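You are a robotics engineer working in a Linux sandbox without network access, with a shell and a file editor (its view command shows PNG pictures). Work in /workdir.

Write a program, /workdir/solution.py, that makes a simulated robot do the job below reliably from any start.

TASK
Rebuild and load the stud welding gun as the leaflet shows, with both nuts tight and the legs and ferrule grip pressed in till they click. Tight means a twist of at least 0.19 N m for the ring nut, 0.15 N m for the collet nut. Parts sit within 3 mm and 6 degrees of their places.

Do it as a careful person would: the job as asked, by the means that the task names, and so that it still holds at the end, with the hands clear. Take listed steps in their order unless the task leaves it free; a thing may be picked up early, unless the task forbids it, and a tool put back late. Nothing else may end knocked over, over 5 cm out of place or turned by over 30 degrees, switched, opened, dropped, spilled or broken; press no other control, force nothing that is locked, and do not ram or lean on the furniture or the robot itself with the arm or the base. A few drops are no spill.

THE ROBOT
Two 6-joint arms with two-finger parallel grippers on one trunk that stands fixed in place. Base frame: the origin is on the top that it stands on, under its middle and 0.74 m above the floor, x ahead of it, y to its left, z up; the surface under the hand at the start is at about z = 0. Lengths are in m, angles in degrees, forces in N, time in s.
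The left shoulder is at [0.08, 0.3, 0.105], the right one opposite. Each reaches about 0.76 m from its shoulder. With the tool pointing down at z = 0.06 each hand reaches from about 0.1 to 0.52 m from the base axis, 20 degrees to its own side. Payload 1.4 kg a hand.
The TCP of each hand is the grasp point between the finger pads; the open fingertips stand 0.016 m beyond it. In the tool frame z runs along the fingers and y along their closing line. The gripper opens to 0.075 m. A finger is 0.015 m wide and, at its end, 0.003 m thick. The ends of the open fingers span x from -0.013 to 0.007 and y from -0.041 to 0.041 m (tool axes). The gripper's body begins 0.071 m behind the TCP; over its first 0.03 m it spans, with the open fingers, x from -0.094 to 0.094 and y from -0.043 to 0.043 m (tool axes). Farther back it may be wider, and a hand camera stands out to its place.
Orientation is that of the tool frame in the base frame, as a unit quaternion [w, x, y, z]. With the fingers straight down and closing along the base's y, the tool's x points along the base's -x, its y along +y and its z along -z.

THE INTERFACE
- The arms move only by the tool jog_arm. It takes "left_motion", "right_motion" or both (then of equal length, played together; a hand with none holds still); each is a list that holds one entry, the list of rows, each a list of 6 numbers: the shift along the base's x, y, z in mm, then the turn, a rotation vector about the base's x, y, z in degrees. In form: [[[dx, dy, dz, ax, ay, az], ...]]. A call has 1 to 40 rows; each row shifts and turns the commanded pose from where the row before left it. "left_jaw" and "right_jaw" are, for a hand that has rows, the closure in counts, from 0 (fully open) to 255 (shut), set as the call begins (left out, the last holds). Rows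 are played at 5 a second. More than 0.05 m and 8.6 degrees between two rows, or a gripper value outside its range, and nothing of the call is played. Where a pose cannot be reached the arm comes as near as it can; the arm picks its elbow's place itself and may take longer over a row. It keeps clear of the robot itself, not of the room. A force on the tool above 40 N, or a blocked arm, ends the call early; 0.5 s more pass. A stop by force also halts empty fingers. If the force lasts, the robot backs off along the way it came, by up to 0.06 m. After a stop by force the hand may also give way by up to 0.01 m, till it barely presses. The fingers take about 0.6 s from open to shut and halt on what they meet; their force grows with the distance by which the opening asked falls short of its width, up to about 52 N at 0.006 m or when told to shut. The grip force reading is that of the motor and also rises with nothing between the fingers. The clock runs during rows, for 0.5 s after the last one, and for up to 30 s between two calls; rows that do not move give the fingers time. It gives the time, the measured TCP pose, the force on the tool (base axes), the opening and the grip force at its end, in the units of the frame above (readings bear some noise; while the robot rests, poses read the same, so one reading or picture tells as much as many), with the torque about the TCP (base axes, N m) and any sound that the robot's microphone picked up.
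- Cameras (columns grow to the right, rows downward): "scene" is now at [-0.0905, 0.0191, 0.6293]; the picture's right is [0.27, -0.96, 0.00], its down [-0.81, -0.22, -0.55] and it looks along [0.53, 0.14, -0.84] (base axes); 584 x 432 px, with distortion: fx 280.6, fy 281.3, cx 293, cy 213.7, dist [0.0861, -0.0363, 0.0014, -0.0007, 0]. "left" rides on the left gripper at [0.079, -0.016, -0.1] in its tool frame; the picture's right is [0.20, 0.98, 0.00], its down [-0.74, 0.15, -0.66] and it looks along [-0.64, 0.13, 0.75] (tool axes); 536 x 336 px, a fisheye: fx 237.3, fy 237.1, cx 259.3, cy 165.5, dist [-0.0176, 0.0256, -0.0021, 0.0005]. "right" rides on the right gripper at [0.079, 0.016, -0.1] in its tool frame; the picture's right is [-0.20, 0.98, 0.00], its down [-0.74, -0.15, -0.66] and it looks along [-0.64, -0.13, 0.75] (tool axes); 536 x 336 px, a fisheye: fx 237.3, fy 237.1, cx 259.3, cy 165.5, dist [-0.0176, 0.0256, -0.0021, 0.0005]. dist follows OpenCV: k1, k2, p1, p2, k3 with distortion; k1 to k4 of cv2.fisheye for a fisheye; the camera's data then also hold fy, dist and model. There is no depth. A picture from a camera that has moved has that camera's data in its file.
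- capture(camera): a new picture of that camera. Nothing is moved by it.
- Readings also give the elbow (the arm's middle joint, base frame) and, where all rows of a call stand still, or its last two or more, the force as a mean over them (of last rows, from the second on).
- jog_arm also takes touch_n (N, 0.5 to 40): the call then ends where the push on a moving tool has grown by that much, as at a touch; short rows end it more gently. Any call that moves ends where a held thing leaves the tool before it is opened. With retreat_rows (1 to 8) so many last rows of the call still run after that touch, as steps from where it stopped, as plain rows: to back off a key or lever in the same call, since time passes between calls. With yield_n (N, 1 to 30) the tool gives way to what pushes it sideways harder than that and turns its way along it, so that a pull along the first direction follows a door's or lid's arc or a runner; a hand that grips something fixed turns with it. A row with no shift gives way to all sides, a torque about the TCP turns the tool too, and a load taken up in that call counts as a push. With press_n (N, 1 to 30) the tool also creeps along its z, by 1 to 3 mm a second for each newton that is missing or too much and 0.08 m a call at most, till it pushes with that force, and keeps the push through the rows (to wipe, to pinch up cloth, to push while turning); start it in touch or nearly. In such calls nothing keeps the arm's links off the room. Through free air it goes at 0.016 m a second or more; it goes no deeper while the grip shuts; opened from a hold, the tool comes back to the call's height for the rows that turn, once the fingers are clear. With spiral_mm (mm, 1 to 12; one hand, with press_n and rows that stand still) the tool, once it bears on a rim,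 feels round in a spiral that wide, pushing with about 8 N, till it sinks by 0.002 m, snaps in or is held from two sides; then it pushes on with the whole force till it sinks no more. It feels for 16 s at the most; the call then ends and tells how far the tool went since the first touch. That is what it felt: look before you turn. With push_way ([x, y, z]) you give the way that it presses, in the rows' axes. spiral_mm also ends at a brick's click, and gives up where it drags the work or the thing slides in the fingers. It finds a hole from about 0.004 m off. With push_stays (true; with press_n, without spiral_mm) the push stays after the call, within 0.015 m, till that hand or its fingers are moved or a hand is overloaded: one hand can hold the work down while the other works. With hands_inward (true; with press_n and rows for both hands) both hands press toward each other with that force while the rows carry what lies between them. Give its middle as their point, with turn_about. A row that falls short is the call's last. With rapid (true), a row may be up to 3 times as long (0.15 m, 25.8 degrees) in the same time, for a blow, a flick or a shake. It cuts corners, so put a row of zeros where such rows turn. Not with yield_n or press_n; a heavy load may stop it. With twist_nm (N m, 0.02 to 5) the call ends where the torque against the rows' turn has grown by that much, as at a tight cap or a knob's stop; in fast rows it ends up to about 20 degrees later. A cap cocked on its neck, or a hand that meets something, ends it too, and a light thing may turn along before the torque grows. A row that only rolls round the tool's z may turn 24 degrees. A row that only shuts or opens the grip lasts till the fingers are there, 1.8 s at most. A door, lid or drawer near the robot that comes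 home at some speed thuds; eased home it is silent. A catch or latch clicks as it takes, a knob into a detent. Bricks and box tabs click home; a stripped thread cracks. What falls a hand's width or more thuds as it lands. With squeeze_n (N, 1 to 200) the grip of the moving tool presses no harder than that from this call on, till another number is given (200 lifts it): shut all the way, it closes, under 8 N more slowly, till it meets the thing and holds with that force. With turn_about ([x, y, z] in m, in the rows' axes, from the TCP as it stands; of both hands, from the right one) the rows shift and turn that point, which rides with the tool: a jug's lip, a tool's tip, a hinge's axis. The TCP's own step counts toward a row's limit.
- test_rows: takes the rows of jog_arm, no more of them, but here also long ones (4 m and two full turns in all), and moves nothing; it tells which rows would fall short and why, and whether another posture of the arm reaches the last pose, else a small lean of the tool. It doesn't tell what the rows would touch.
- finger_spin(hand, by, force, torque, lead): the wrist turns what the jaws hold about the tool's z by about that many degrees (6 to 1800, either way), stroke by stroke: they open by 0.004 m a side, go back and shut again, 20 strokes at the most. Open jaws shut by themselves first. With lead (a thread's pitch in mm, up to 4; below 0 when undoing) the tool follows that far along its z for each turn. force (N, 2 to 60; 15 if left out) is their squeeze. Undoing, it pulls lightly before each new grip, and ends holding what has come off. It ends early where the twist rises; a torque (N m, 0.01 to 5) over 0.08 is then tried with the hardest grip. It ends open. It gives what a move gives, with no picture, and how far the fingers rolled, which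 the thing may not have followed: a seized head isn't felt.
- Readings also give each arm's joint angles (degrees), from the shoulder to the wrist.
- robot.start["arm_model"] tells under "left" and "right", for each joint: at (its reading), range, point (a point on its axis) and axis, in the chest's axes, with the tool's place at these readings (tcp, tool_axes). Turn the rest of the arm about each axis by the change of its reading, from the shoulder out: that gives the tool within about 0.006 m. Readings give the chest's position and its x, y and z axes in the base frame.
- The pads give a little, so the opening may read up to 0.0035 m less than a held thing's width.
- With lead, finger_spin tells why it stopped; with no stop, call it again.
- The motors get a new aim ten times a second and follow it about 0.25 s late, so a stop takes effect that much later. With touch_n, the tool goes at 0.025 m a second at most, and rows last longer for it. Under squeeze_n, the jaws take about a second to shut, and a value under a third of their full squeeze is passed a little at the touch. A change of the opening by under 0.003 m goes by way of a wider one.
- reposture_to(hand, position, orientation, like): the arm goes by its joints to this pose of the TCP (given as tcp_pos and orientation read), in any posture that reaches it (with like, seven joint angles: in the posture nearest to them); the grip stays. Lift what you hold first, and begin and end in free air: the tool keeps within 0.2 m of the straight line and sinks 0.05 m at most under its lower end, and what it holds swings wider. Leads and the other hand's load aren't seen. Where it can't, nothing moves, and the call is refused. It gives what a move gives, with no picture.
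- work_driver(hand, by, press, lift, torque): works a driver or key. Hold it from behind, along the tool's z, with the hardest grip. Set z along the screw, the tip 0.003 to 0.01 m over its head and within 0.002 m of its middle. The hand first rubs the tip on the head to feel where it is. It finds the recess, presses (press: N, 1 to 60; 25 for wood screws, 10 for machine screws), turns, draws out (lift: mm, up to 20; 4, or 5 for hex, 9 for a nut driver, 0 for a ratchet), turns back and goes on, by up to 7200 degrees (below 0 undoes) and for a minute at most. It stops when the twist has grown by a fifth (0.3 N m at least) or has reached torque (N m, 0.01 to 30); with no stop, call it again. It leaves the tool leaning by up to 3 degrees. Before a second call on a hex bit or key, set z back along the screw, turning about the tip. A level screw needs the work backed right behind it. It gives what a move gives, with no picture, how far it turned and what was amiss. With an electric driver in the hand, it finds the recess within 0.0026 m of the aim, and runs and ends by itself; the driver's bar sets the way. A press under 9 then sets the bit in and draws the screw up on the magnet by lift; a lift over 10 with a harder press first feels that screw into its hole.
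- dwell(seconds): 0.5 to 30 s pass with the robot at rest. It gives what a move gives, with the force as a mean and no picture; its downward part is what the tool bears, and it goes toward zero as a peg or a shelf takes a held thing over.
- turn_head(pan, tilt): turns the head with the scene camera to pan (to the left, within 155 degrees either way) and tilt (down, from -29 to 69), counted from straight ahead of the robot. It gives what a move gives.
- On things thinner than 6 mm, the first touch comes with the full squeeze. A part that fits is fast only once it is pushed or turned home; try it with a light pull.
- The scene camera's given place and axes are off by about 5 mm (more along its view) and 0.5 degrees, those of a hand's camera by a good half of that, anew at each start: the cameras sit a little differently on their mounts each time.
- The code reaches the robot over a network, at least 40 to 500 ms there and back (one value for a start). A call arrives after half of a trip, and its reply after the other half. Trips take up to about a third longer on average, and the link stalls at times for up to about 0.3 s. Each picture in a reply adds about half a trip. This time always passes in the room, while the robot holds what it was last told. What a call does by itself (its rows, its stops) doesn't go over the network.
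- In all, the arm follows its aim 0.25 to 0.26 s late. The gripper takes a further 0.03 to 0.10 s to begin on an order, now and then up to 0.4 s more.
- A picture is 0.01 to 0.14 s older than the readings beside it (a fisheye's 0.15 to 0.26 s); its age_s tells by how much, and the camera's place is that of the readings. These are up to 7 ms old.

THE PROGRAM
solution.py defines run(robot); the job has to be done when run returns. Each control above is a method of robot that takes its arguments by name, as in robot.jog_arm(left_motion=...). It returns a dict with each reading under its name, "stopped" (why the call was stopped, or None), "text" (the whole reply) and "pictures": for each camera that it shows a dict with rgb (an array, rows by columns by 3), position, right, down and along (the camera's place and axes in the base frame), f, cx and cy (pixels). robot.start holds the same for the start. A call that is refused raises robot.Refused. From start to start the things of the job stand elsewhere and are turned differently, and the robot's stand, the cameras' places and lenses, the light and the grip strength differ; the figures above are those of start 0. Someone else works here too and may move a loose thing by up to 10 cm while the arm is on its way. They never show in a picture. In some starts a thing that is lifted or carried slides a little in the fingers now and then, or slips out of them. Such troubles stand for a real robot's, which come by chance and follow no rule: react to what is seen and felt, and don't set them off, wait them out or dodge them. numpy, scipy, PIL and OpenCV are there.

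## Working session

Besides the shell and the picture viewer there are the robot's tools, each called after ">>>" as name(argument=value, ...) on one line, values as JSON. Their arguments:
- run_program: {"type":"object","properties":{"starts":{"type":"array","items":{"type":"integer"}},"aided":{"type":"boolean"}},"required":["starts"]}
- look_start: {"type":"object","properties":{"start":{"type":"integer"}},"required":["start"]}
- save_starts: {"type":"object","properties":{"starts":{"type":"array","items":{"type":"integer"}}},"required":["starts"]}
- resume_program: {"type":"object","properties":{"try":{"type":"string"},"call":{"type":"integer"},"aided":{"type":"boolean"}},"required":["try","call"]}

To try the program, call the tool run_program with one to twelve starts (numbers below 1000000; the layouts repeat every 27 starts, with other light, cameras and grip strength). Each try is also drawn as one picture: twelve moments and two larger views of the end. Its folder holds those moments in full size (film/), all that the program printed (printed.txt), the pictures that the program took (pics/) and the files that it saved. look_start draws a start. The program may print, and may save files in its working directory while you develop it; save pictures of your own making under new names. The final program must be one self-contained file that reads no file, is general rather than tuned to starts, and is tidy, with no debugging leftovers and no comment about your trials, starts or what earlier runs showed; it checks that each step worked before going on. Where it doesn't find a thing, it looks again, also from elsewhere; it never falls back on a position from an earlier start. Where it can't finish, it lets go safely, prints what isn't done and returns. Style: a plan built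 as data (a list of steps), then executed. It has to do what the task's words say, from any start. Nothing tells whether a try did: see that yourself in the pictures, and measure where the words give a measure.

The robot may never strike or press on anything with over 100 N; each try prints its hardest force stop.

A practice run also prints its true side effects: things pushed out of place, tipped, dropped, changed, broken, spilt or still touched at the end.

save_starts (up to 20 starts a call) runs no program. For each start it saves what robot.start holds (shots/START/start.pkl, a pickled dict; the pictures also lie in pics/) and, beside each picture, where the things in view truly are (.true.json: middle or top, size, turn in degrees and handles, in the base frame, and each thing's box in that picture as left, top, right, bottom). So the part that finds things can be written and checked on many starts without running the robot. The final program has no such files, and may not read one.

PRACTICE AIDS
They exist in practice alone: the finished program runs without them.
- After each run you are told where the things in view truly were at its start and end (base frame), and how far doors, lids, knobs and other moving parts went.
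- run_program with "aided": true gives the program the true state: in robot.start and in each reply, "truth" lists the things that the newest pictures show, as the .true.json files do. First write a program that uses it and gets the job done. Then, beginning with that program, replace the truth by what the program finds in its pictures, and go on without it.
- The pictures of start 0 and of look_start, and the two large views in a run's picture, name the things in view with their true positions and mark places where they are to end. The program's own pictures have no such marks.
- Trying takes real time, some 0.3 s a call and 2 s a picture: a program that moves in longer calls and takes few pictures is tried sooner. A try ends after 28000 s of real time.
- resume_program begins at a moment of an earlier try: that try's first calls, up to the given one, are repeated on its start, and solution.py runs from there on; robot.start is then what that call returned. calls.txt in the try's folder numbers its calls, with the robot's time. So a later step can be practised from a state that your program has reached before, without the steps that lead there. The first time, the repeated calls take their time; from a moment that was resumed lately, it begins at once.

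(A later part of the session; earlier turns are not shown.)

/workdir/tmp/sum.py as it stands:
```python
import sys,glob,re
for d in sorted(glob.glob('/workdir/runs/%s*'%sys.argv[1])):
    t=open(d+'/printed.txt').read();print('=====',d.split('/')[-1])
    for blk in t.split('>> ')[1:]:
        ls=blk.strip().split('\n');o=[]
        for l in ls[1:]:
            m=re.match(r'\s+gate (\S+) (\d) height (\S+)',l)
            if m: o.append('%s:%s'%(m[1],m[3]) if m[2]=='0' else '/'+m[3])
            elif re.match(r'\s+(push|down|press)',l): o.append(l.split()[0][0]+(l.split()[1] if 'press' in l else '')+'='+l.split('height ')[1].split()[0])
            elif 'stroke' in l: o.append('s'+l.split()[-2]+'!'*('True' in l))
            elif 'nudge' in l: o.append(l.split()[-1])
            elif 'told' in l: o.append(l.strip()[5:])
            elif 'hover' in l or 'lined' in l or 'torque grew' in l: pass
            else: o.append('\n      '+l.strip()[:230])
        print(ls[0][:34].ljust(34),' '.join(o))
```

>>> run_program(starts=[1,6,16,25,3,21,9,12], aided=true)

```text
start 1: the program ran to its end; ended at 125 s after 81 calls; force stops 0; side effects: none; picture: runs/028_start1/film.png
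truly, at the start (base frame, m): plunge spring middle [0.352, 0.196, 0.011], turned -159.0 degrees; gun piston middle [0.43, 0.287, 0.029], turned -28.0 degrees; dust bellows middle [0.241, 0.336, 0.011], turned 68.0 degrees; stud collet middle [0.418, 0.124, 0.019], turned 62.0 degrees; long weld stud middle [0.38, -0.245, 0.029], turned -90.0 degrees; foot plate middle [0.155, -0.067, 0.006], turned -107.0 degrees; ceramic ferrule middle [0.522, -0.233, 0.008], turned 116.0 degrees; ring nut middle [0.158, 0.154, 0.008], turned 108.0 degrees; collet nut middle [0.224, 0.183, 0.008], turned -36.0 degrees; gun leg middle [0.38, -0.295, 0.063], turned -90.0 degrees; gun leg middle [0.38, -0.345, 0.063], turned -90.0 degrees; ferrule grip middle [0.293, -0.1, 0.01], turned -161.0 degrees; leaflet middle [0.606, 0.314, 0.133], turned -76.0 degrees
truly, at the end (base frame, m): gun piston middle [0.33, 0.0, 0.141], turned -90.0 degrees; dust bellows middle [0.241, 0.336, 0.011], turned 68.0 degrees; stud collet middle [0.418, 0.124, 0.019], turned 62.0 degrees; long weld stud middle [0.38, -0.245, 0.029], turned -90.0 degrees; foot plate middle [0.155, -0.067, 0.006], turned -107.0 degrees; ceramic ferrule middle [0.522, -0.233, 0.008], turned 116.0 degrees; ring nut middle [0.33, 0.0, 0.128], turned 62.0 degrees; collet nut middle [0.224, 0.183, 0.008], turned -36.0 degrees; gun leg middle [0.38, -0.295, 0.063], turned -90.0 degrees; gun leg middle [0.38, -0.345, 0.063], turned -90.0 degrees; ferrule grip middle [0.293, -0.1, 0.01], turned -161.0 degrees; leaflet middle [0.606, 0.314, 0.133], turned -76.0 degrees
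>> plunge spring t 0 call 0
   hover height 133.8 [ 2.52  2.83  0.    1.55  1.92 -0.31]
   lined height 130.8 [-0.48  1.2   0.    0.45 -0.24  0.19]
   gate 125 0 height 119.7 [-0.44  1.08 -0.   -0.27 -0.06 -0.44]
   down height 115.0 [-1.7  -0.22  0.   -0.    0.14 -0.08]
  told [([0.331, 0.001, 0.101], [0.09, 0.112], 0, -178.0)]
>> gun piston t 39.9 call 26
   hover height 132.6 [-0.2  -2.91  0.   -0.87  1.94 -0.29]
   lined height 127.5 [-0.87 -1.26  0.   -0.58 -0.03  0.19]
   gate 125 0 height 121.0 [ 0.07 -0.09  0.   -0.12  0.02 -0.18]
   down height 111.2 [-0.29  0.01  0.    0.13 -0.03 -0.07]
  told [([0.33, 0.0, 0.141], [0.112, 0.17], 0, -90.0)]
>> ring nut t 77.1 call 50
   hover height 188.0 [ 1.93 -1.77  0.   -0.96 -0.24  0.29]
   lined height 172.5 [ 1.88  2.39  0.    0.79 -0.04  0.18]
   gate 170 0 height 166.8 [ 0.17 -0.61  0.    0.19 -0.13 -0.19]
   gate 159 0 height 154.9 [-0.15 -1.43  0.    0.5  -0.05 -0.07]
   gate 125 0 height 121.1 [ 0.05 -0.69  0.    0.75 -0.15 -0.05]
   down height 119.1 [ 0.36 -0.39  0.    0.5  -0.27 -0.06]
  told [([0.33, 0.0, 0.128], [0.12, 0.136], 0, 62.0)]
>> ring nut t 120.2 call 77
TROUBLE the left arm cannot reach that far
  told [([0.33, 0.0, 0.128], [0.12, 0.136], 0, 62.0)]
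real 84 s cpu 6 s

start 6: the program ran to its end; ended at 104 s after 83 calls; force stops 0; side effects: none; picture: runs/028_start6/film.png
truly, at the start (base frame, m): plunge spring middle [0.35, 0.269, 0.011], turned 132.0 degrees; gun piston middle [0.306, 0.285, 0.029], turned -148.0 degrees; dust bellows middle [0.191, 0.169, 0.011], turned -109.0 degrees; stud collet middle [0.248, -0.117, 0.019], turned -8.0 degrees; long weld stud middle [0.38, -0.145, 0.029], turned -90.0 degrees; foot plate middle [0.476, -0.176, 0.006], turned -127.0 degrees; ceramic ferrule middle [0.331, -0.252, 0.008], turned 65.0 degrees; ring nut middle [0.171, 0.037, 0.008], turned 31.0 degrees; collet nut middle [0.254, 0.239, 0.008], turned 78.0 degrees; gun leg middle [0.38, -0.195, 0.063], turned -90.0 degrees; gun leg middle [0.38, -0.245, 0.063], turned -90.0 degrees; ferrule grip middle [0.257, -0.071, 0.01], turned -126.0 degrees; leaflet middle [0.61, 0.311, 0.133], turned -98.0 degrees
truly, at the end (base frame, m): gun piston middle [0.33, 0.1, 0.141], turned 178.0 degrees; dust bellows middle [0.191, 0.169, 0.011], turned -109.0 degrees; stud collet middle [0.248, -0.117, 0.019], turned -8.0 degrees; long weld stud middle [0.38, -0.145, 0.029], turned -90.0 degrees; foot plate middle [0.476, -0.176, 0.006], turned -127.0 degrees; ceramic ferrule middle [0.331, -0.252, 0.008], turned 65.0 degrees; ring nut middle [0.33, 0.1, 0.128], turned 53.0 degrees; collet nut middle [0.254, 0.239, 0.008], turned 78.0 degrees; gun leg middle [0.38, -0.195, 0.063], turned -90.0 degrees; gun leg middle [0.38, -0.245, 0.063], turned -90.0 degrees; ferrule grip middle [0.257, -0.071, 0.01], turned -126.0 degrees; leaflet middle [0.61, 0.311, 0.133], turned -98.0 degrees
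>> plunge spring t 0 call 0
   hover height 138.5 [-2.8  -4.15  0.    0.17 -0.66  0.16]
   lined height 128.9 [-0.01  0.06  0.   -0.15 -0.09  0.02]
   gate 125 0 height 121.0 [ 0.12 -0.84 -0.   -0.14 -0.05  0.17]
   down height 115.3 [-0.7   0.05 -0.   -0.2   0.06 -0.03]
  told [([0.329, 0.1, 0.101], [0.09, 0.112], 0, 115.0)]
>> gun piston t 35.6 call 27
   hover height 135.8 [-1.03 -0.31 -0.   -0.71 -1.11  0.84]
   lined height 128.4 [-0.85  0.09 -0.    0.04  0.04  0.37]
   gate 125 0 height 124.4 [-0.39 -0.34 -0.    0.24  0.52 -0.05]
    push height 117.9 [-0.43 -0.9  -0.   -0.61 -0.55  0.1 ]
   down height 111.1 [-0.15 -0.68 -0.   -0.16  0.22  0.02]
  told [([0.33, 0.1, 0.141], [0.112, 0.17], 0, 178.0)]
>> ring nut t 64.0 call 51
   hover height 188.3 [-2.17  2.04 -0.   -0.16  0.35 -0.02]
   lined height 174.0 [-0.65  0.52 -0.   -0.01 -0.14 -0.02]
   gate 170 0 height 167.0 [-0.    0.13 -0.   -0.   -0.09 -0.01]
   gate 159 0 height 155.6 [-0.23  1.14 -0.   -0.14 -0.05  0.08]
   gate 125 0 height 119.4 [ 0.02  0.11 -0.   -0.01 -0.06  0.07]
   down height 118.7 [-1.02 -0.12 -0.    0.2  -0.01 -0.09]
  told [([0.33, 0.1, 0.128], [0.12, 0.136], 0, 53.0)]
>> ring nut t 100.6 call 79
TROUBLE the left arm cannot reach that far
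  told [([0.33, 0.1, 0.128], [0.12, 0.136], 0, 53.0)]
real 79 s cpu 7 s

start 16: the program ran to its end; ended at 17 s after 6 calls; force stops 0; side effects: none; picture: runs/028_start16/film.png
truly, at the start (base frame, m): plunge spring middle [0.228, 0.234, 0.011], turned 93.0 degrees; gun piston middle [0.068, -0.144, 0.029], turned -18.0 degrees; dust bellows middle [0.365, -0.066, 0.011], turned 15.0 degrees; stud collet middle [0.343, -0.248, 0.019], turned -88.0 degrees; long weld stud middle [0.33, -0.395, 0.029], turned -90.0 degrees; foot plate middle [0.06, -0.472, 0.006], turned 49.0 degrees; ceramic ferrule middle [0.124, -0.224, 0.008], turned 75.0 degrees; ring nut middle [0.292, -0.008, 0.008], turned -87.0 degrees; collet nut middle [0.156, -0.146, 0.008], turned 90.0 degrees; gun leg middle [0.33, -0.445, 0.063], turned -90.0 degrees; gun leg middle [0.33, -0.495, 0.063], turned -90.0 degrees; ferrule grip middle [0.392, -0.553, 0.01], turned -39.0 degrees; leaflet middle [0.518, 0.097, 0.133], turned -91.0 degrees
truly, at the end (base frame, m): plunge spring middle [0.228, 0.234, 0.011], turned 93.0 degrees; gun piston middle [0.068, -0.144, 0.029], turned -18.0 degrees; dust bellows middle [0.365, -0.066, 0.011], turned 15.0 degrees; long weld stud middle [0.33, -0.395, 0.029], turned -90.0 degrees; foot plate middle [0.06, -0.472, 0.006], turned 49.0 degrees; ceramic ferrule middle [0.124, -0.224, 0.008], turned 75.0 degrees; ring nut middle [0.292, -0.008, 0.008], turned -87.0 degrees; collet nut middle [0.156, -0.146, 0.008], turned 90.0 degrees; gun leg middle [0.33, -0.445, 0.063], turned -90.0 degrees; gun leg middle [0.33, -0.495, 0.063], turned -90.0 degrees; ferrule grip middle [0.392, -0.553, 0.01], turned -39.0 degrees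; leaflet middle [0.518, 0.097, 0.133], turned -91.0 degrees
>> plunge spring t 0 call 0
  ! 3 pictures  {'right hand out of reach, approached as far as the arm can': 'row 2 (row 2: the arm would meet the other arm; short by 0.011 m and 1.0 degrees)'}
TROUBLE the right arm was stopped on its way
  told [([0.228, 0.234, 0.011], [0.0, 0.022], 0, 93.0)]
real 14 s cpu 3 s

start 25: the program ran to its end; ended at 115 s after 67 calls; force stops 1, the hardest at 44 N; side effects: none; picture: runs/028_start25/film.png
truly, at the start (base frame, m): plunge spring middle [0.178, 0.034, 0.011], turned -83.0 degrees; gun piston middle [0.331, 0.173, 0.029], turned 167.0 degrees; dust bellows middle [0.339, 0.432, 0.011], turned -79.0 degrees; stud collet middle [0.42, -0.212, 0.019], turned 170.0 degrees; long weld stud middle [0.33, -0.195, 0.029], turned -90.0 degrees; foot plate middle [0.185, -0.226, 0.006], turned -39.0 degrees; ceramic ferrule middle [0.004, -0.188, 0.008], turned -159.0 degrees; ring nut middle [0.393, 0.088, 0.008], turned 114.0 degrees; collet nut middle [0.279, 0.237, 0.008], turned 22.0 degrees; gun leg middle [0.33, -0.245, 0.063], turned -90.0 degrees; gun leg middle [0.33, -0.295, 0.063], turned -90.0 degrees; ferrule grip middle [0.403, -0.016, 0.01], turned 1.0 degrees; leaflet middle [0.483, 0.388, 0.133], turned -91.0 degrees
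truly, at the end (base frame, m): gun piston middle [0.28, 0.05, 0.141], turned -179.0 degrees; dust bellows middle [0.339, 0.432, 0.011], turned -79.0 degrees; stud collet middle [0.42, -0.212, 0.019], turned 170.0 degrees; long weld stud middle [0.33, -0.195, 0.029], turned -90.0 degrees; foot plate middle [0.185, -0.226, 0.006], turned -39.0 degrees; ceramic ferrule middle [0.004, -0.188, 0.008], turned -159.0 degrees; ring nut middle [0.393, 0.088, 0.008], turned 114.0 degrees; collet nut middle [0.279, 0.237, 0.008], turned 22.0 degrees; gun leg middle [0.33, -0.245, 0.063], turned -90.0 degrees; gun leg middle [0.33, -0.295, 0.063], turned -90.0 degrees; ferrule grip middle [0.403, -0.016, 0.01], turned 1.0 degrees; leaflet middle [0.483, 0.388, 0.133], turned -91.0 degrees
>> plunge spring t 0 call 0
   hover height 143.7 [ 0.44  0.92 -0.   -0.11  1.07 -0.04]
   lined height 128.5 [ 0.78  0.16 -0.   -0.02 -0.12 -0.11]
   gate 125 0 height 121.0 [-0.08 -0.   -0.   -0.09  0.3   0.2 ]
   down height 114.6 [-1.1   0.42 -0.    0.04  0.27 -0.13]
  told [([0.28, 0.051, 0.101], [0.09, 0.112], 0, -38.0)]
>> gun piston t 45.9 call 25
   hover height 137.8 [ 1.79 -1.4  -0.   -0.86 -1.02 -0.68]
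   lined height 128.6 [-0.15 -1.21 -0.   -0.34  0.03 -0.05]
   gate 125 0 height 124.5 [ 0.07  0.77 -0.    0.37  0.14  0.18]
    push height 116.5 [ 0.21 -0.63 -0.   -0.68 -0.46 -0.24]
   down height 110.8 [-0.09 -0.33 -0.   -0.16 -0.11  0.17]
  told [([0.28, 0.05, 0.141], [0.112, 0.17], 0, -179.0)]
>> ring nut t 87.0 call 52
  ! 64 pictures stopped in row 1 (left hand): the force on the tool passed its limit at 44 N (the readings are from after the stop); the commanded pose is now the measured one {}
TROUBLE the ring nut is not between the fingers
  told [([0.393, 0.088, 0.008], [0.0, 0.016], 0, 114.0)]
real 75 s cpu 6 s

start 3: the program ran to its end; ended at 26 s after 15 calls; force stops 0; side effects: sg spring is still touched; picture: runs/028_start3/film.png
truly, at the start (base frame, m): plunge spring middle [0.463, 0.045, 0.011], turned 107.0 degrees; gun piston middle [0.593, 0.364, 0.029], turned -173.0 degrees; dust bellows middle [0.549, 0.317, 0.011], turned -129.0 degrees; stud collet middle [0.279, -0.129, 0.019], turned 175.0 degrees; long weld stud middle [0.237, -0.018, 0.029], turned -135.0 degrees; foot plate middle [0.209, 0.312, 0.006], turned -114.0 degrees; ceramic ferrule middle [0.27, -0.087, 0.008], turned 47.0 degrees; ring nut middle [0.361, 0.447, 0.008], turned -47.0 degrees; collet nut middle [0.513, 0.375, 0.008], turned 142.0 degrees; gun leg middle [0.202, -0.053, 0.063], turned -135.0 degrees; gun leg middle [0.166, -0.088, 0.063], turned -135.0 degrees; ferrule grip middle [0.37, 0.291, 0.01], turned -117.0 degrees; leaflet middle [0.766, 0.198, 0.133], turned -154.0 degrees
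truly, at the end (base frame, m): plunge spring middle [0.462, 0.045, 0.037], turned 106.0 degrees; gun piston middle [0.593, 0.364, 0.029], turned -173.0 degrees; dust bellows middle [0.549, 0.317, 0.011], turned -129.0 degrees; stud collet middle [0.279, -0.129, 0.019], turned 175.0 degrees; long weld stud middle [0.237, -0.018, 0.029], turned -135.0 degrees; foot plate middle [0.209, 0.312, 0.006], turned -114.0 degrees; ceramic ferrule middle [0.27, -0.087, 0.008], turned 47.0 degrees; ring nut middle [0.361, 0.447, 0.008], turned -47.0 degrees; gun leg middle [0.202, -0.053, 0.063], turned -135.0 degrees; gun leg middle [0.166, -0.088, 0.063], turned -135.0 degrees; ferrule grip middle [0.37, 0.291, 0.01], turned -117.0 degrees; leaflet middle [0.766, 0.198, 0.133], turned -154.0 degrees
>> plunge spring t 0 call 0
TROUBLE the plunge spring cannot be brought to its place as it is held
  told [([0.462, 0.045, 0.037], [0.026, 0.048], 0, 106.0)]
real 19 s cpu 2 s

start 21: the program ran to its end; ended at 44 s after 34 calls; force stops 0; side effects: none; picture: runs/028_start21/film.png
truly, at the start (base frame, m): plunge spring middle [0.231, -0.118, 0.011], turned -104.0 degrees; gun piston middle [0.139, 0.098, 0.029], turned 101.0 degrees; dust bellows middle [0.114, 0.169, 0.011], turned -106.0 degrees; stud collet middle [0.477, -0.272, 0.019], turned 139.0 degrees; long weld stud middle [0.442, -0.117, 0.029], turned -45.0 degrees; foot plate middle [0.304, -0.277, 0.006], turned 157.0 degrees; ceramic ferrule middle [0.341, 0.065, 0.008], turned -24.0 degrees; ring nut middle [0.208, 0.245, 0.008], turned 174.0 degrees; collet nut middle [0.076, 0.035, 0.008], turned 146.0 degrees; gun leg middle [0.477, -0.152, 0.063], turned -45.0 degrees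; gun leg middle [0.513, -0.187, 0.063], turned -45.0 degrees; ferrule grip middle [0.207, -0.171, 0.01], turned 74.0 degrees; leaflet middle [0.265, 0.417, 0.133], turned -42.0 degrees
truly, at the end (base frame, m): plunge spring middle [0.234, 0.021, 0.101], turned -79.0 degrees; gun piston middle [0.139, 0.098, 0.029], turned 101.0 degrees; dust bellows middle [0.114, 0.169, 0.011], turned -106.0 degrees; stud collet middle [0.477, -0.272, 0.019], turned 139.0 degrees; long weld stud middle [0.442, -0.117, 0.029], turned -45.0 degrees; foot plate middle [0.304, -0.277, 0.006], turned 157.0 degrees; ceramic ferrule middle [0.341, 0.065, 0.008], turned -24.0 degrees; ring nut middle [0.208, 0.245, 0.008], turned 174.0 degrees; collet nut middle [0.076, 0.035, 0.008], turned 146.0 degrees; gun leg middle [0.477, -0.152, 0.063], turned -45.0 degrees; gun leg middle [0.513, -0.187, 0.063], turned -45.0 degrees; ferrule grip middle [0.207, -0.171, 0.01], turned 74.0 degrees; leaflet middle [0.265, 0.417, 0.133], turned -42.0 degrees
>> plunge spring t 0 call 0
   hover height 145.6 [ 2.35  2.05  0.    1.31  0.1  -0.26]
   lined height 128.2 [ 0.2  -0.29 -0.   -0.03  0.11 -0.21]
   gate 125 0 height 121.6 [-0.01  0.14 -0.    0.24 -0.26  0.32]
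   down height 114.2 [ 0.96 -0.75 -0.    0.04 -0.06 -0.14]
  told [([0.234, 0.021, 0.101], [0.09, 0.112], 0, -79.0)]
>> gun piston t 38.2 call 29
TROUBLE the gun piston is not where it was
  told [([0.139, 0.098, 0.029], [0.0, 0.058], 0, 101.0)]
real 34 s cpu 4 s

start 9: the program ran to its end; ended at 18 s after 13 calls; force stops 0; side effects: sg spring is still touched; picture: runs/028_start9/film.png
truly, at the start (base frame, m): plunge spring middle [0.129, 0.128, 0.011], turned 76.0 degrees; gun piston middle [0.267, 0.245, 0.029], turned -37.0 degrees; dust bellows middle [0.229, 0.418, 0.011], turned 46.0 degrees; stud collet middle [0.442, 0.122, 0.019], turned -150.0 degrees; long weld stud middle [0.33, -0.095, 0.029], turned -90.0 degrees; foot plate middle [0.159, 0.001, 0.006], turned 26.0 degrees; ceramic ferrule middle [0.076, -0.127, 0.008], turned -75.0 degrees; ring nut middle [0.189, 0.295, 0.008], turned 90.0 degrees; collet nut middle [0.284, 0.361, 0.008], turned 6.0 degrees; gun leg middle [0.33, -0.145, 0.063], turned -90.0 degrees; gun leg middle [0.33, -0.195, 0.063], turned -90.0 degrees; ferrule grip middle [0.423, 0.05, 0.01], turned -131.0 degrees; leaflet middle [0.483, 0.527, 0.133], turned -92.0 degrees
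truly, at the end (base frame, m): plunge spring middle [0.13, 0.128, 0.041], turned 76.0 degrees; gun piston middle [0.267, 0.245, 0.029], turned -37.0 degrees; dust bellows middle [0.229, 0.418, 0.011], turned 46.0 degrees; stud collet middle [0.442, 0.122, 0.019], turned -150.0 degrees; long weld stud middle [0.33, -0.095, 0.029], turned -90.0 degrees; foot plate middle [0.159, 0.001, 0.006], turned 26.0 degrees; ceramic ferrule middle [0.076, -0.127, 0.008], turned -75.0 degrees; ring nut middle [0.189, 0.295, 0.008], turned 90.0 degrees; collet nut middle [0.284, 0.361, 0.008], turned 6.0 degrees; gun leg middle [0.33, -0.145, 0.063], turned -90.0 degrees; gun leg middle [0.33, -0.195, 0.063], turned -90.0 degrees; ferrule grip middle [0.423, 0.05, 0.01], turned -131.0 degrees
>> plunge spring t 0 call 0
TROUBLE the plunge spring cannot be brought to its place as it is held
  told [([0.13, 0.128, 0.041], [0.03, 0.052], 0, 76.0)]
real 16 s cpu 2 s

start 12: the program ran to its end; ended at 355 s after 210 calls; force stops 0; side effects: none; picture: runs/028_start12/film.png
truly, at the start (base frame, m): plunge spring middle [0.174, 0.061, 0.011], turned -152.0 degrees; gun piston middle [0.351, 0.34, 0.029], turned 38.0 degrees; dust bellows middle [0.345, 0.426, 0.011], turned -18.0 degrees; stud collet middle [0.435, 0.096, 0.019], turned 156.0 degrees; long weld stud middle [0.38, -0.095, 0.029], turned -90.0 degrees; foot plate middle [0.287, -0.245, 0.006], turned 175.0 degrees; ceramic ferrule middle [0.292, 0.029, 0.008], turned 56.0 degrees; ring nut middle [0.245, 0.465, 0.008], turned 35.0 degrees; collet nut middle [0.189, 0.131, 0.008], turned 119.0 degrees; gun leg middle [0.38, -0.145, 0.063], turned -90.0 degrees; gun leg middle [0.38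, -0.195, 0.063], turned -90.0 degrees; ferrule grip middle [0.523, 0.082, 0.01], turned 97.0 degrees; leaflet middle [0.636, 0.485, 0.133], turned -98.0 degrees
truly, at the end (base frame, m): gun piston middle [0.33, 0.15, 0.141], turned 0.0 degrees; dust bellows middle [0.33, 0.15, 0.142], turned -68.0 degrees; stud collet middle [0.33, 0.15, 0.173], turned 111.0 degrees; long weld stud middle [0.38, -0.095, 0.029], turned -90.0 degrees; foot plate middle [0.287, -0.245, 0.006], turned 175.0 degrees; ceramic ferrule middle [0.292, 0.029, 0.008], turned 56.0 degrees; ring nut middle [0.33, 0.15, 0.123], turned -57.0 degrees; collet nut middle [0.33, 0.15, 0.169], turned 180.0 degrees; gun leg middle [0.38, -0.145, 0.063], turned -90.0 degrees; gun leg middle [0.38, -0.195, 0.063], turned -90.0 degrees; ferrule grip middle [0.523, 0.082, 0.01], turned 97.0 degrees
0 height 120.9 [-0.36  0.49  0.    0.05  0.11  0.04]
   down height 111.6 [-0.71  0.68  0.    0.26  0.46  0.12]
  told [([0.33, 0.15, 0.141], [0.112, 0.17], 0, -1.0)]
>> ring nut t 77.6 call 53
   hover height 185.1 [-1.23 -2.51  0.    0.83 -0.07 -0.07]
   lined height 174.1 [-0.15 -1.3   0.   -0.13 -0.09 -0.02]
   gate 170 0 height 167.2 [-0.37  0.45  0.    0.17 -0.21  0.1 ]
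   gate 159 0 height 156.3 [ 1.16  0.33  0.    0.18 -0.3  -0.05]
   gate 125 0 height 121.0 [ 1.01  0.42  0.   -0.01 -0.19  0.07]
   down height 118.7 [0.23 0.27 0.   0.04 0.11 0.04]
  told [([0.33, 0.15, 0.128], [0.12, 0.136], 0, -57.0)]
>> ring nut t 118.4 call 80
   stroke left 0 90 -144 234 False
   stroke left 0 90 -144 467 False
   stroke left 0 90 -144 701 False
   stroke left 0 90 -144 935 False
  ! 115 pictures stopped in row 26 (left hand): the torque grew by the amount asked; the commanded pose is now the measured one {}
   stroke left 0 90 -144 1079 True
   nudge 1080 0.68
  told [([0.33, 0.15, 0.123], [0.115, 0.131], 0, -57.0)]
>> dust bellows t 234.0 call 120
   hover height 186.5 [-1.95 -1.34  0.   -0.43  0.83  0.22]
   lined height 173.9 [-0.21 -0.64  0.   -0.07  0.26 -0.01]
   gate 170 0 height 166.8 [ 0.26  0.41  0.    0.09 -0.1   0.01]
   gate 159 0 height 155.0 [ 1.24  0.32  0.    0.07 -0.1  -0.05]
   down height 130.4 [-0.21 -0.04  0.    0.02  0.08  0.  ]
  told [([0.329, 0.15, 0.142], [0.131, 0.152], 0, -69.0)]
>> stud collet t 274.5 call 147
   hover height 189.7 [-1.23  0.82  0.   -1.05  0.96 -0.23]
   lined height 173.8 [ 0.18 -0.02  0.   -0.05 -0.17  0.1 ]
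   gate 170 0 height 167.5 [ 0.49  0.47  0.   -0.14  0.22 -0.19]
   down height 153.9 [ 1.76  0.28  0.   -0.13 -0.08  0.12]
  told [([0.33, 0.151, 0.173], [0.154, 0.192], 0, 111.0)]
>> collet nut t 306.5 call 171
   hover height 208.0 [ 1.1   2.55  0.    0.18 -0.99 -0.08]
   lined height 195.6 [ 0.27  0.58  0.    0.31 -0.3  -0.09]
   gate 192 0 height 188.1 [-0.81 -0.8   0.   -0.39  0.06  0.1 ]
   gate 179 0 height 179.3 [-0.83  0.69  0.    0.53  0.53 -0.01]
    push height 178.8 [-0.34 -0.3   0.    0.25  0.45 -0.04]
   gate 179 1 height 172.0 [ 1.59 -0.63  0.   -0.18 -0.72 -0.14]
   gate 170 0 height 166.0 [-0.33  0.5   0.   -0.2   0.15  0.01]
   down height 160.6 [ 1.08 -0.97  0.   -0.11 -0.27 -0.11]
  told [([0.33, 0.15, 0.169], [0.161, 0.177], 0, 180.0)]
>> collet nut t 353.8 call 207
TROUBLE the left arm cannot reach that far
  told [([0.33, 0.15, 0.169], [0.161, 0.177], 0, 180.0)]
real 248 s cpu 14 s
```

```bash
cd /workdir; ls -la --time-style=full-iso runs/028*/printed.txt | cut -c40-; ./py tmp/sum.py 028
```

```text
1 19:19:46.005546805 +0000 runs/028_start1/printed.txt
1 19:22:30.193539431 +0000 runs/028_start12/printed.txt
1 19:18:17.909677387 +0000 runs/028_start16/printed.txt
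1 19:18:38.905729064 +0000 runs/028_start21/printed.txt
1 19:19:21.385547910 +0000 runs/028_start25/printed.txt
1 19:18:41.173896667 +0000 runs/028_start3/printed.txt
1 19:19:41.933546987 +0000 runs/028_start6/printed.txt
1 19:18:20.270108256 +0000 runs/028_start9/printed.txt
===== 028_start1
plunge spring t 0 call 0           125:119.7 d=115.0 [([0.331, 0.001, 0.101], [0.09, 0.112], 0, -178.0)]
gun piston t 39.9 call 26          125:121.0 d=111.2 [([0.33, 0.0, 0.141], [0.112, 0.17], 0, -90.0)]
ring nut t 77.1 call 50            170:166.8 159:154.9 125:121.1 d=119.1 [([0.33, 0.0, 0.128], [0.12, 0.136], 0, 62.0)]
ring nut t 120.2 call 77           
      TROUBLE the left arm cannot reach that far [([0.33, 0.0, 0.128], [0.12, 0.136], 0, 62.0)] 
      real 84 s cpu 6 s
===== 028_start12
plunge spring t 0 call 0           125:121.5 d=114.7 [([0.331, 0.149, 0.101], [0.09, 0.112], 0, -126.0)]
gun piston t 45.5 call 28          125:120.9 d=111.6 [([0.33, 0.15, 0.141], [0.112, 0.17], 0, -1.0)]
ring nut t 77.6 call 53            170:167.2 159:156.3 125:121.0 d=118.7 [([0.33, 0.15, 0.128], [0.12, 0.136], 0, -57.0)]
ring nut t 118.4 call 80           s234 s467 s701 s935 s1079! 0.68 [([0.33, 0.15, 0.123], [0.115, 0.131], 0, -57.0)]
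dust bellows t 234.0 call 120      170:166.8 159:155.0 d=130.4 [([0.329, 0.15, 0.142], [0.131, 0.152], 0, -69.0)]
stud collet t 274.5 call 147       170:167.5 d=153.9 [([0.33, 0.151, 0.173], [0.154, 0.192], 0, 111.0)]
collet nut t 306.5 call 171        192:188.1 179:179.3 p=178.8 /172.0 170:166.0 d=160.6 [([0.33, 0.15, 0.169], [0.161, 0.177], 0, 180.0)]
collet nut t 353.8 call 207        
      TROUBLE the left arm cannot reach that far [([0.33, 0.15, 0.169], [0.161, 0.177], 0, 180.0)] 
      real 248 s cpu 14 s
===== 028_start16
plunge spring t 0 call 0           
      ! 3 pictures  {'right hand out of reach, approached as far as the arm can': 'row 2 (row 2: the arm would meet the other arm; short by 0.011 m and 1.0 degrees)'} 
      TROUBLE the right arm was stopped on its way [([0.228, 0.234, 0.011], [0.0, 0.022], 0, 93.0)] 
      real 14 s cpu 3 s
===== 028_start21
plunge spring t 0 call 0           125:121.6 d=114.2 [([0.234, 0.021, 0.101], [0.09, 0.112], 0, -79.0)]
gun piston t 38.2 call 29          
      TROUBLE the gun piston is not where it was [([0.139, 0.098, 0.029], [0.0, 0.058], 0, 101.0)] 
      real 34 s cpu 4 s
===== 028_start25
plunge spring t 0 call 0           125:121.0 d=114.6 [([0.28, 0.051, 0.101], [0.09, 0.112], 0, -38.0)]
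gun piston t 45.9 call 25          125:124.5 p=116.5 d=110.8 [([0.28, 0.05, 0.141], [0.112, 0.17], 0, -179.0)]
ring nut t 87.0 call 52            
      ! 64 pictures stopped in row 1 (left hand): the force on the tool passed its limit at 44 N (the readings are from after the stop); the commanded pose is now the measured one {} 
      TROUBLE the ring nut is not between the fingers [([0.393, 0.088, 0.008], [0.0, 0.016], 0, 114.0)] 
      real 75 s cpu 6 s
===== 028_start3
plunge spring t 0 call 0           
      TROUBLE the plunge spring cannot be brought to its place as it is held [([0.462, 0.045, 0.037], [0.026, 0.048], 0, 106.0)] 
      real 19 s cpu 2 s
===== 028_start6
plunge spring t 0 call 0           125:121.0 d=115.3 [([0.329, 0.1, 0.101], [0.09, 0.112], 0, 115.0)]
gun piston t 35.6 call 27          125:124.4 p=117.9 d=111.1 [([0.33, 0.1, 0.141], [0.112, 0.17], 0, 178.0)]
ring nut t 64.0 call 51            170:167.0 159:155.6 125:119.4 d=118.7 [([0.33, 0.1, 0.128], [0.12, 0.136], 0, 53.0)]
ring nut t 100.6 call 79           
      TROUBLE the left arm cannot reach that far [([0.33, 0.1, 0.128], [0.12, 0.136], 0, 53.0)] 
      real 79 s cpu 7 s
===== 028_start9
plunge spring t 0 call 0           
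      TROUBLE the plunge spring cannot be brought to its place as it is held [([0.13, 0.128, 0.041], [0.03, 0.052], 0, 76.0)] 
      real 16 s cpu 2 s
```

```bash
cd /workdir && ls && wc -l src/*.py tmp/*.py && cat solution.py
```

```text
__pycache__
ba.py
cam.py
dev.py
kin.py
lib0.py
lib1.py
models.py
pics
py
runs
shots
solution.py
src
start0
tmp
view.py
   147 src/arm.py
   144 src/belief.py
   157 src/fitting.py
   413 src/geo.py
   114 src/grasps.py
   140 src/handling.py
    80 src/kinematics.py
    19 src/plan.py
   120 src/screwing.py
   117 src/sight.py
   125 src/space.py
    94 src/things.py
    81 src/world.py
     9 tmp/alltruth.py
    27 tmp/ba1.py
    11 tmp/cmp.py
    13 tmp/devworld.py
     8 tmp/err1.py
    33 tmp/err2.py
    48 tmp/exp.py
    32 tmp/fing.py
    16 tmp/fr.py
     5 tmp/fr2.py
    18 tmp/gun0.py
    74 tmp/harness.py
    15 tmp/kin0.py
    12 tmp/reach.py
    19 tmp/selfc.py
    15 tmp/selfc2.py
    22 tmp/show.py
    15 tmp/sum.py
    10 tmp/t.py
     6 tmp/t2.py
    13 tmp/top.py
  2172 total
import sys
sys.path[:0]=['/workdir/tmp']
from harness import *
@guarded
def run(robot):
    w=seeded(robot)
    for i,step in enumerate(PLAN):
        tag(step.name);print('>>',step.name,'t',STATE['t'],'call',STATE['calls'])
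        try: step.do(w)
        except Trouble as e:
            print('TROUBLE',e)
            for arm in w.arms.values(): w.look(arm.side)
            return
        finally:
            w.look('scene');print('  told',[t for t in told([step.name.replace('first ','').replace('second ','')])])
```

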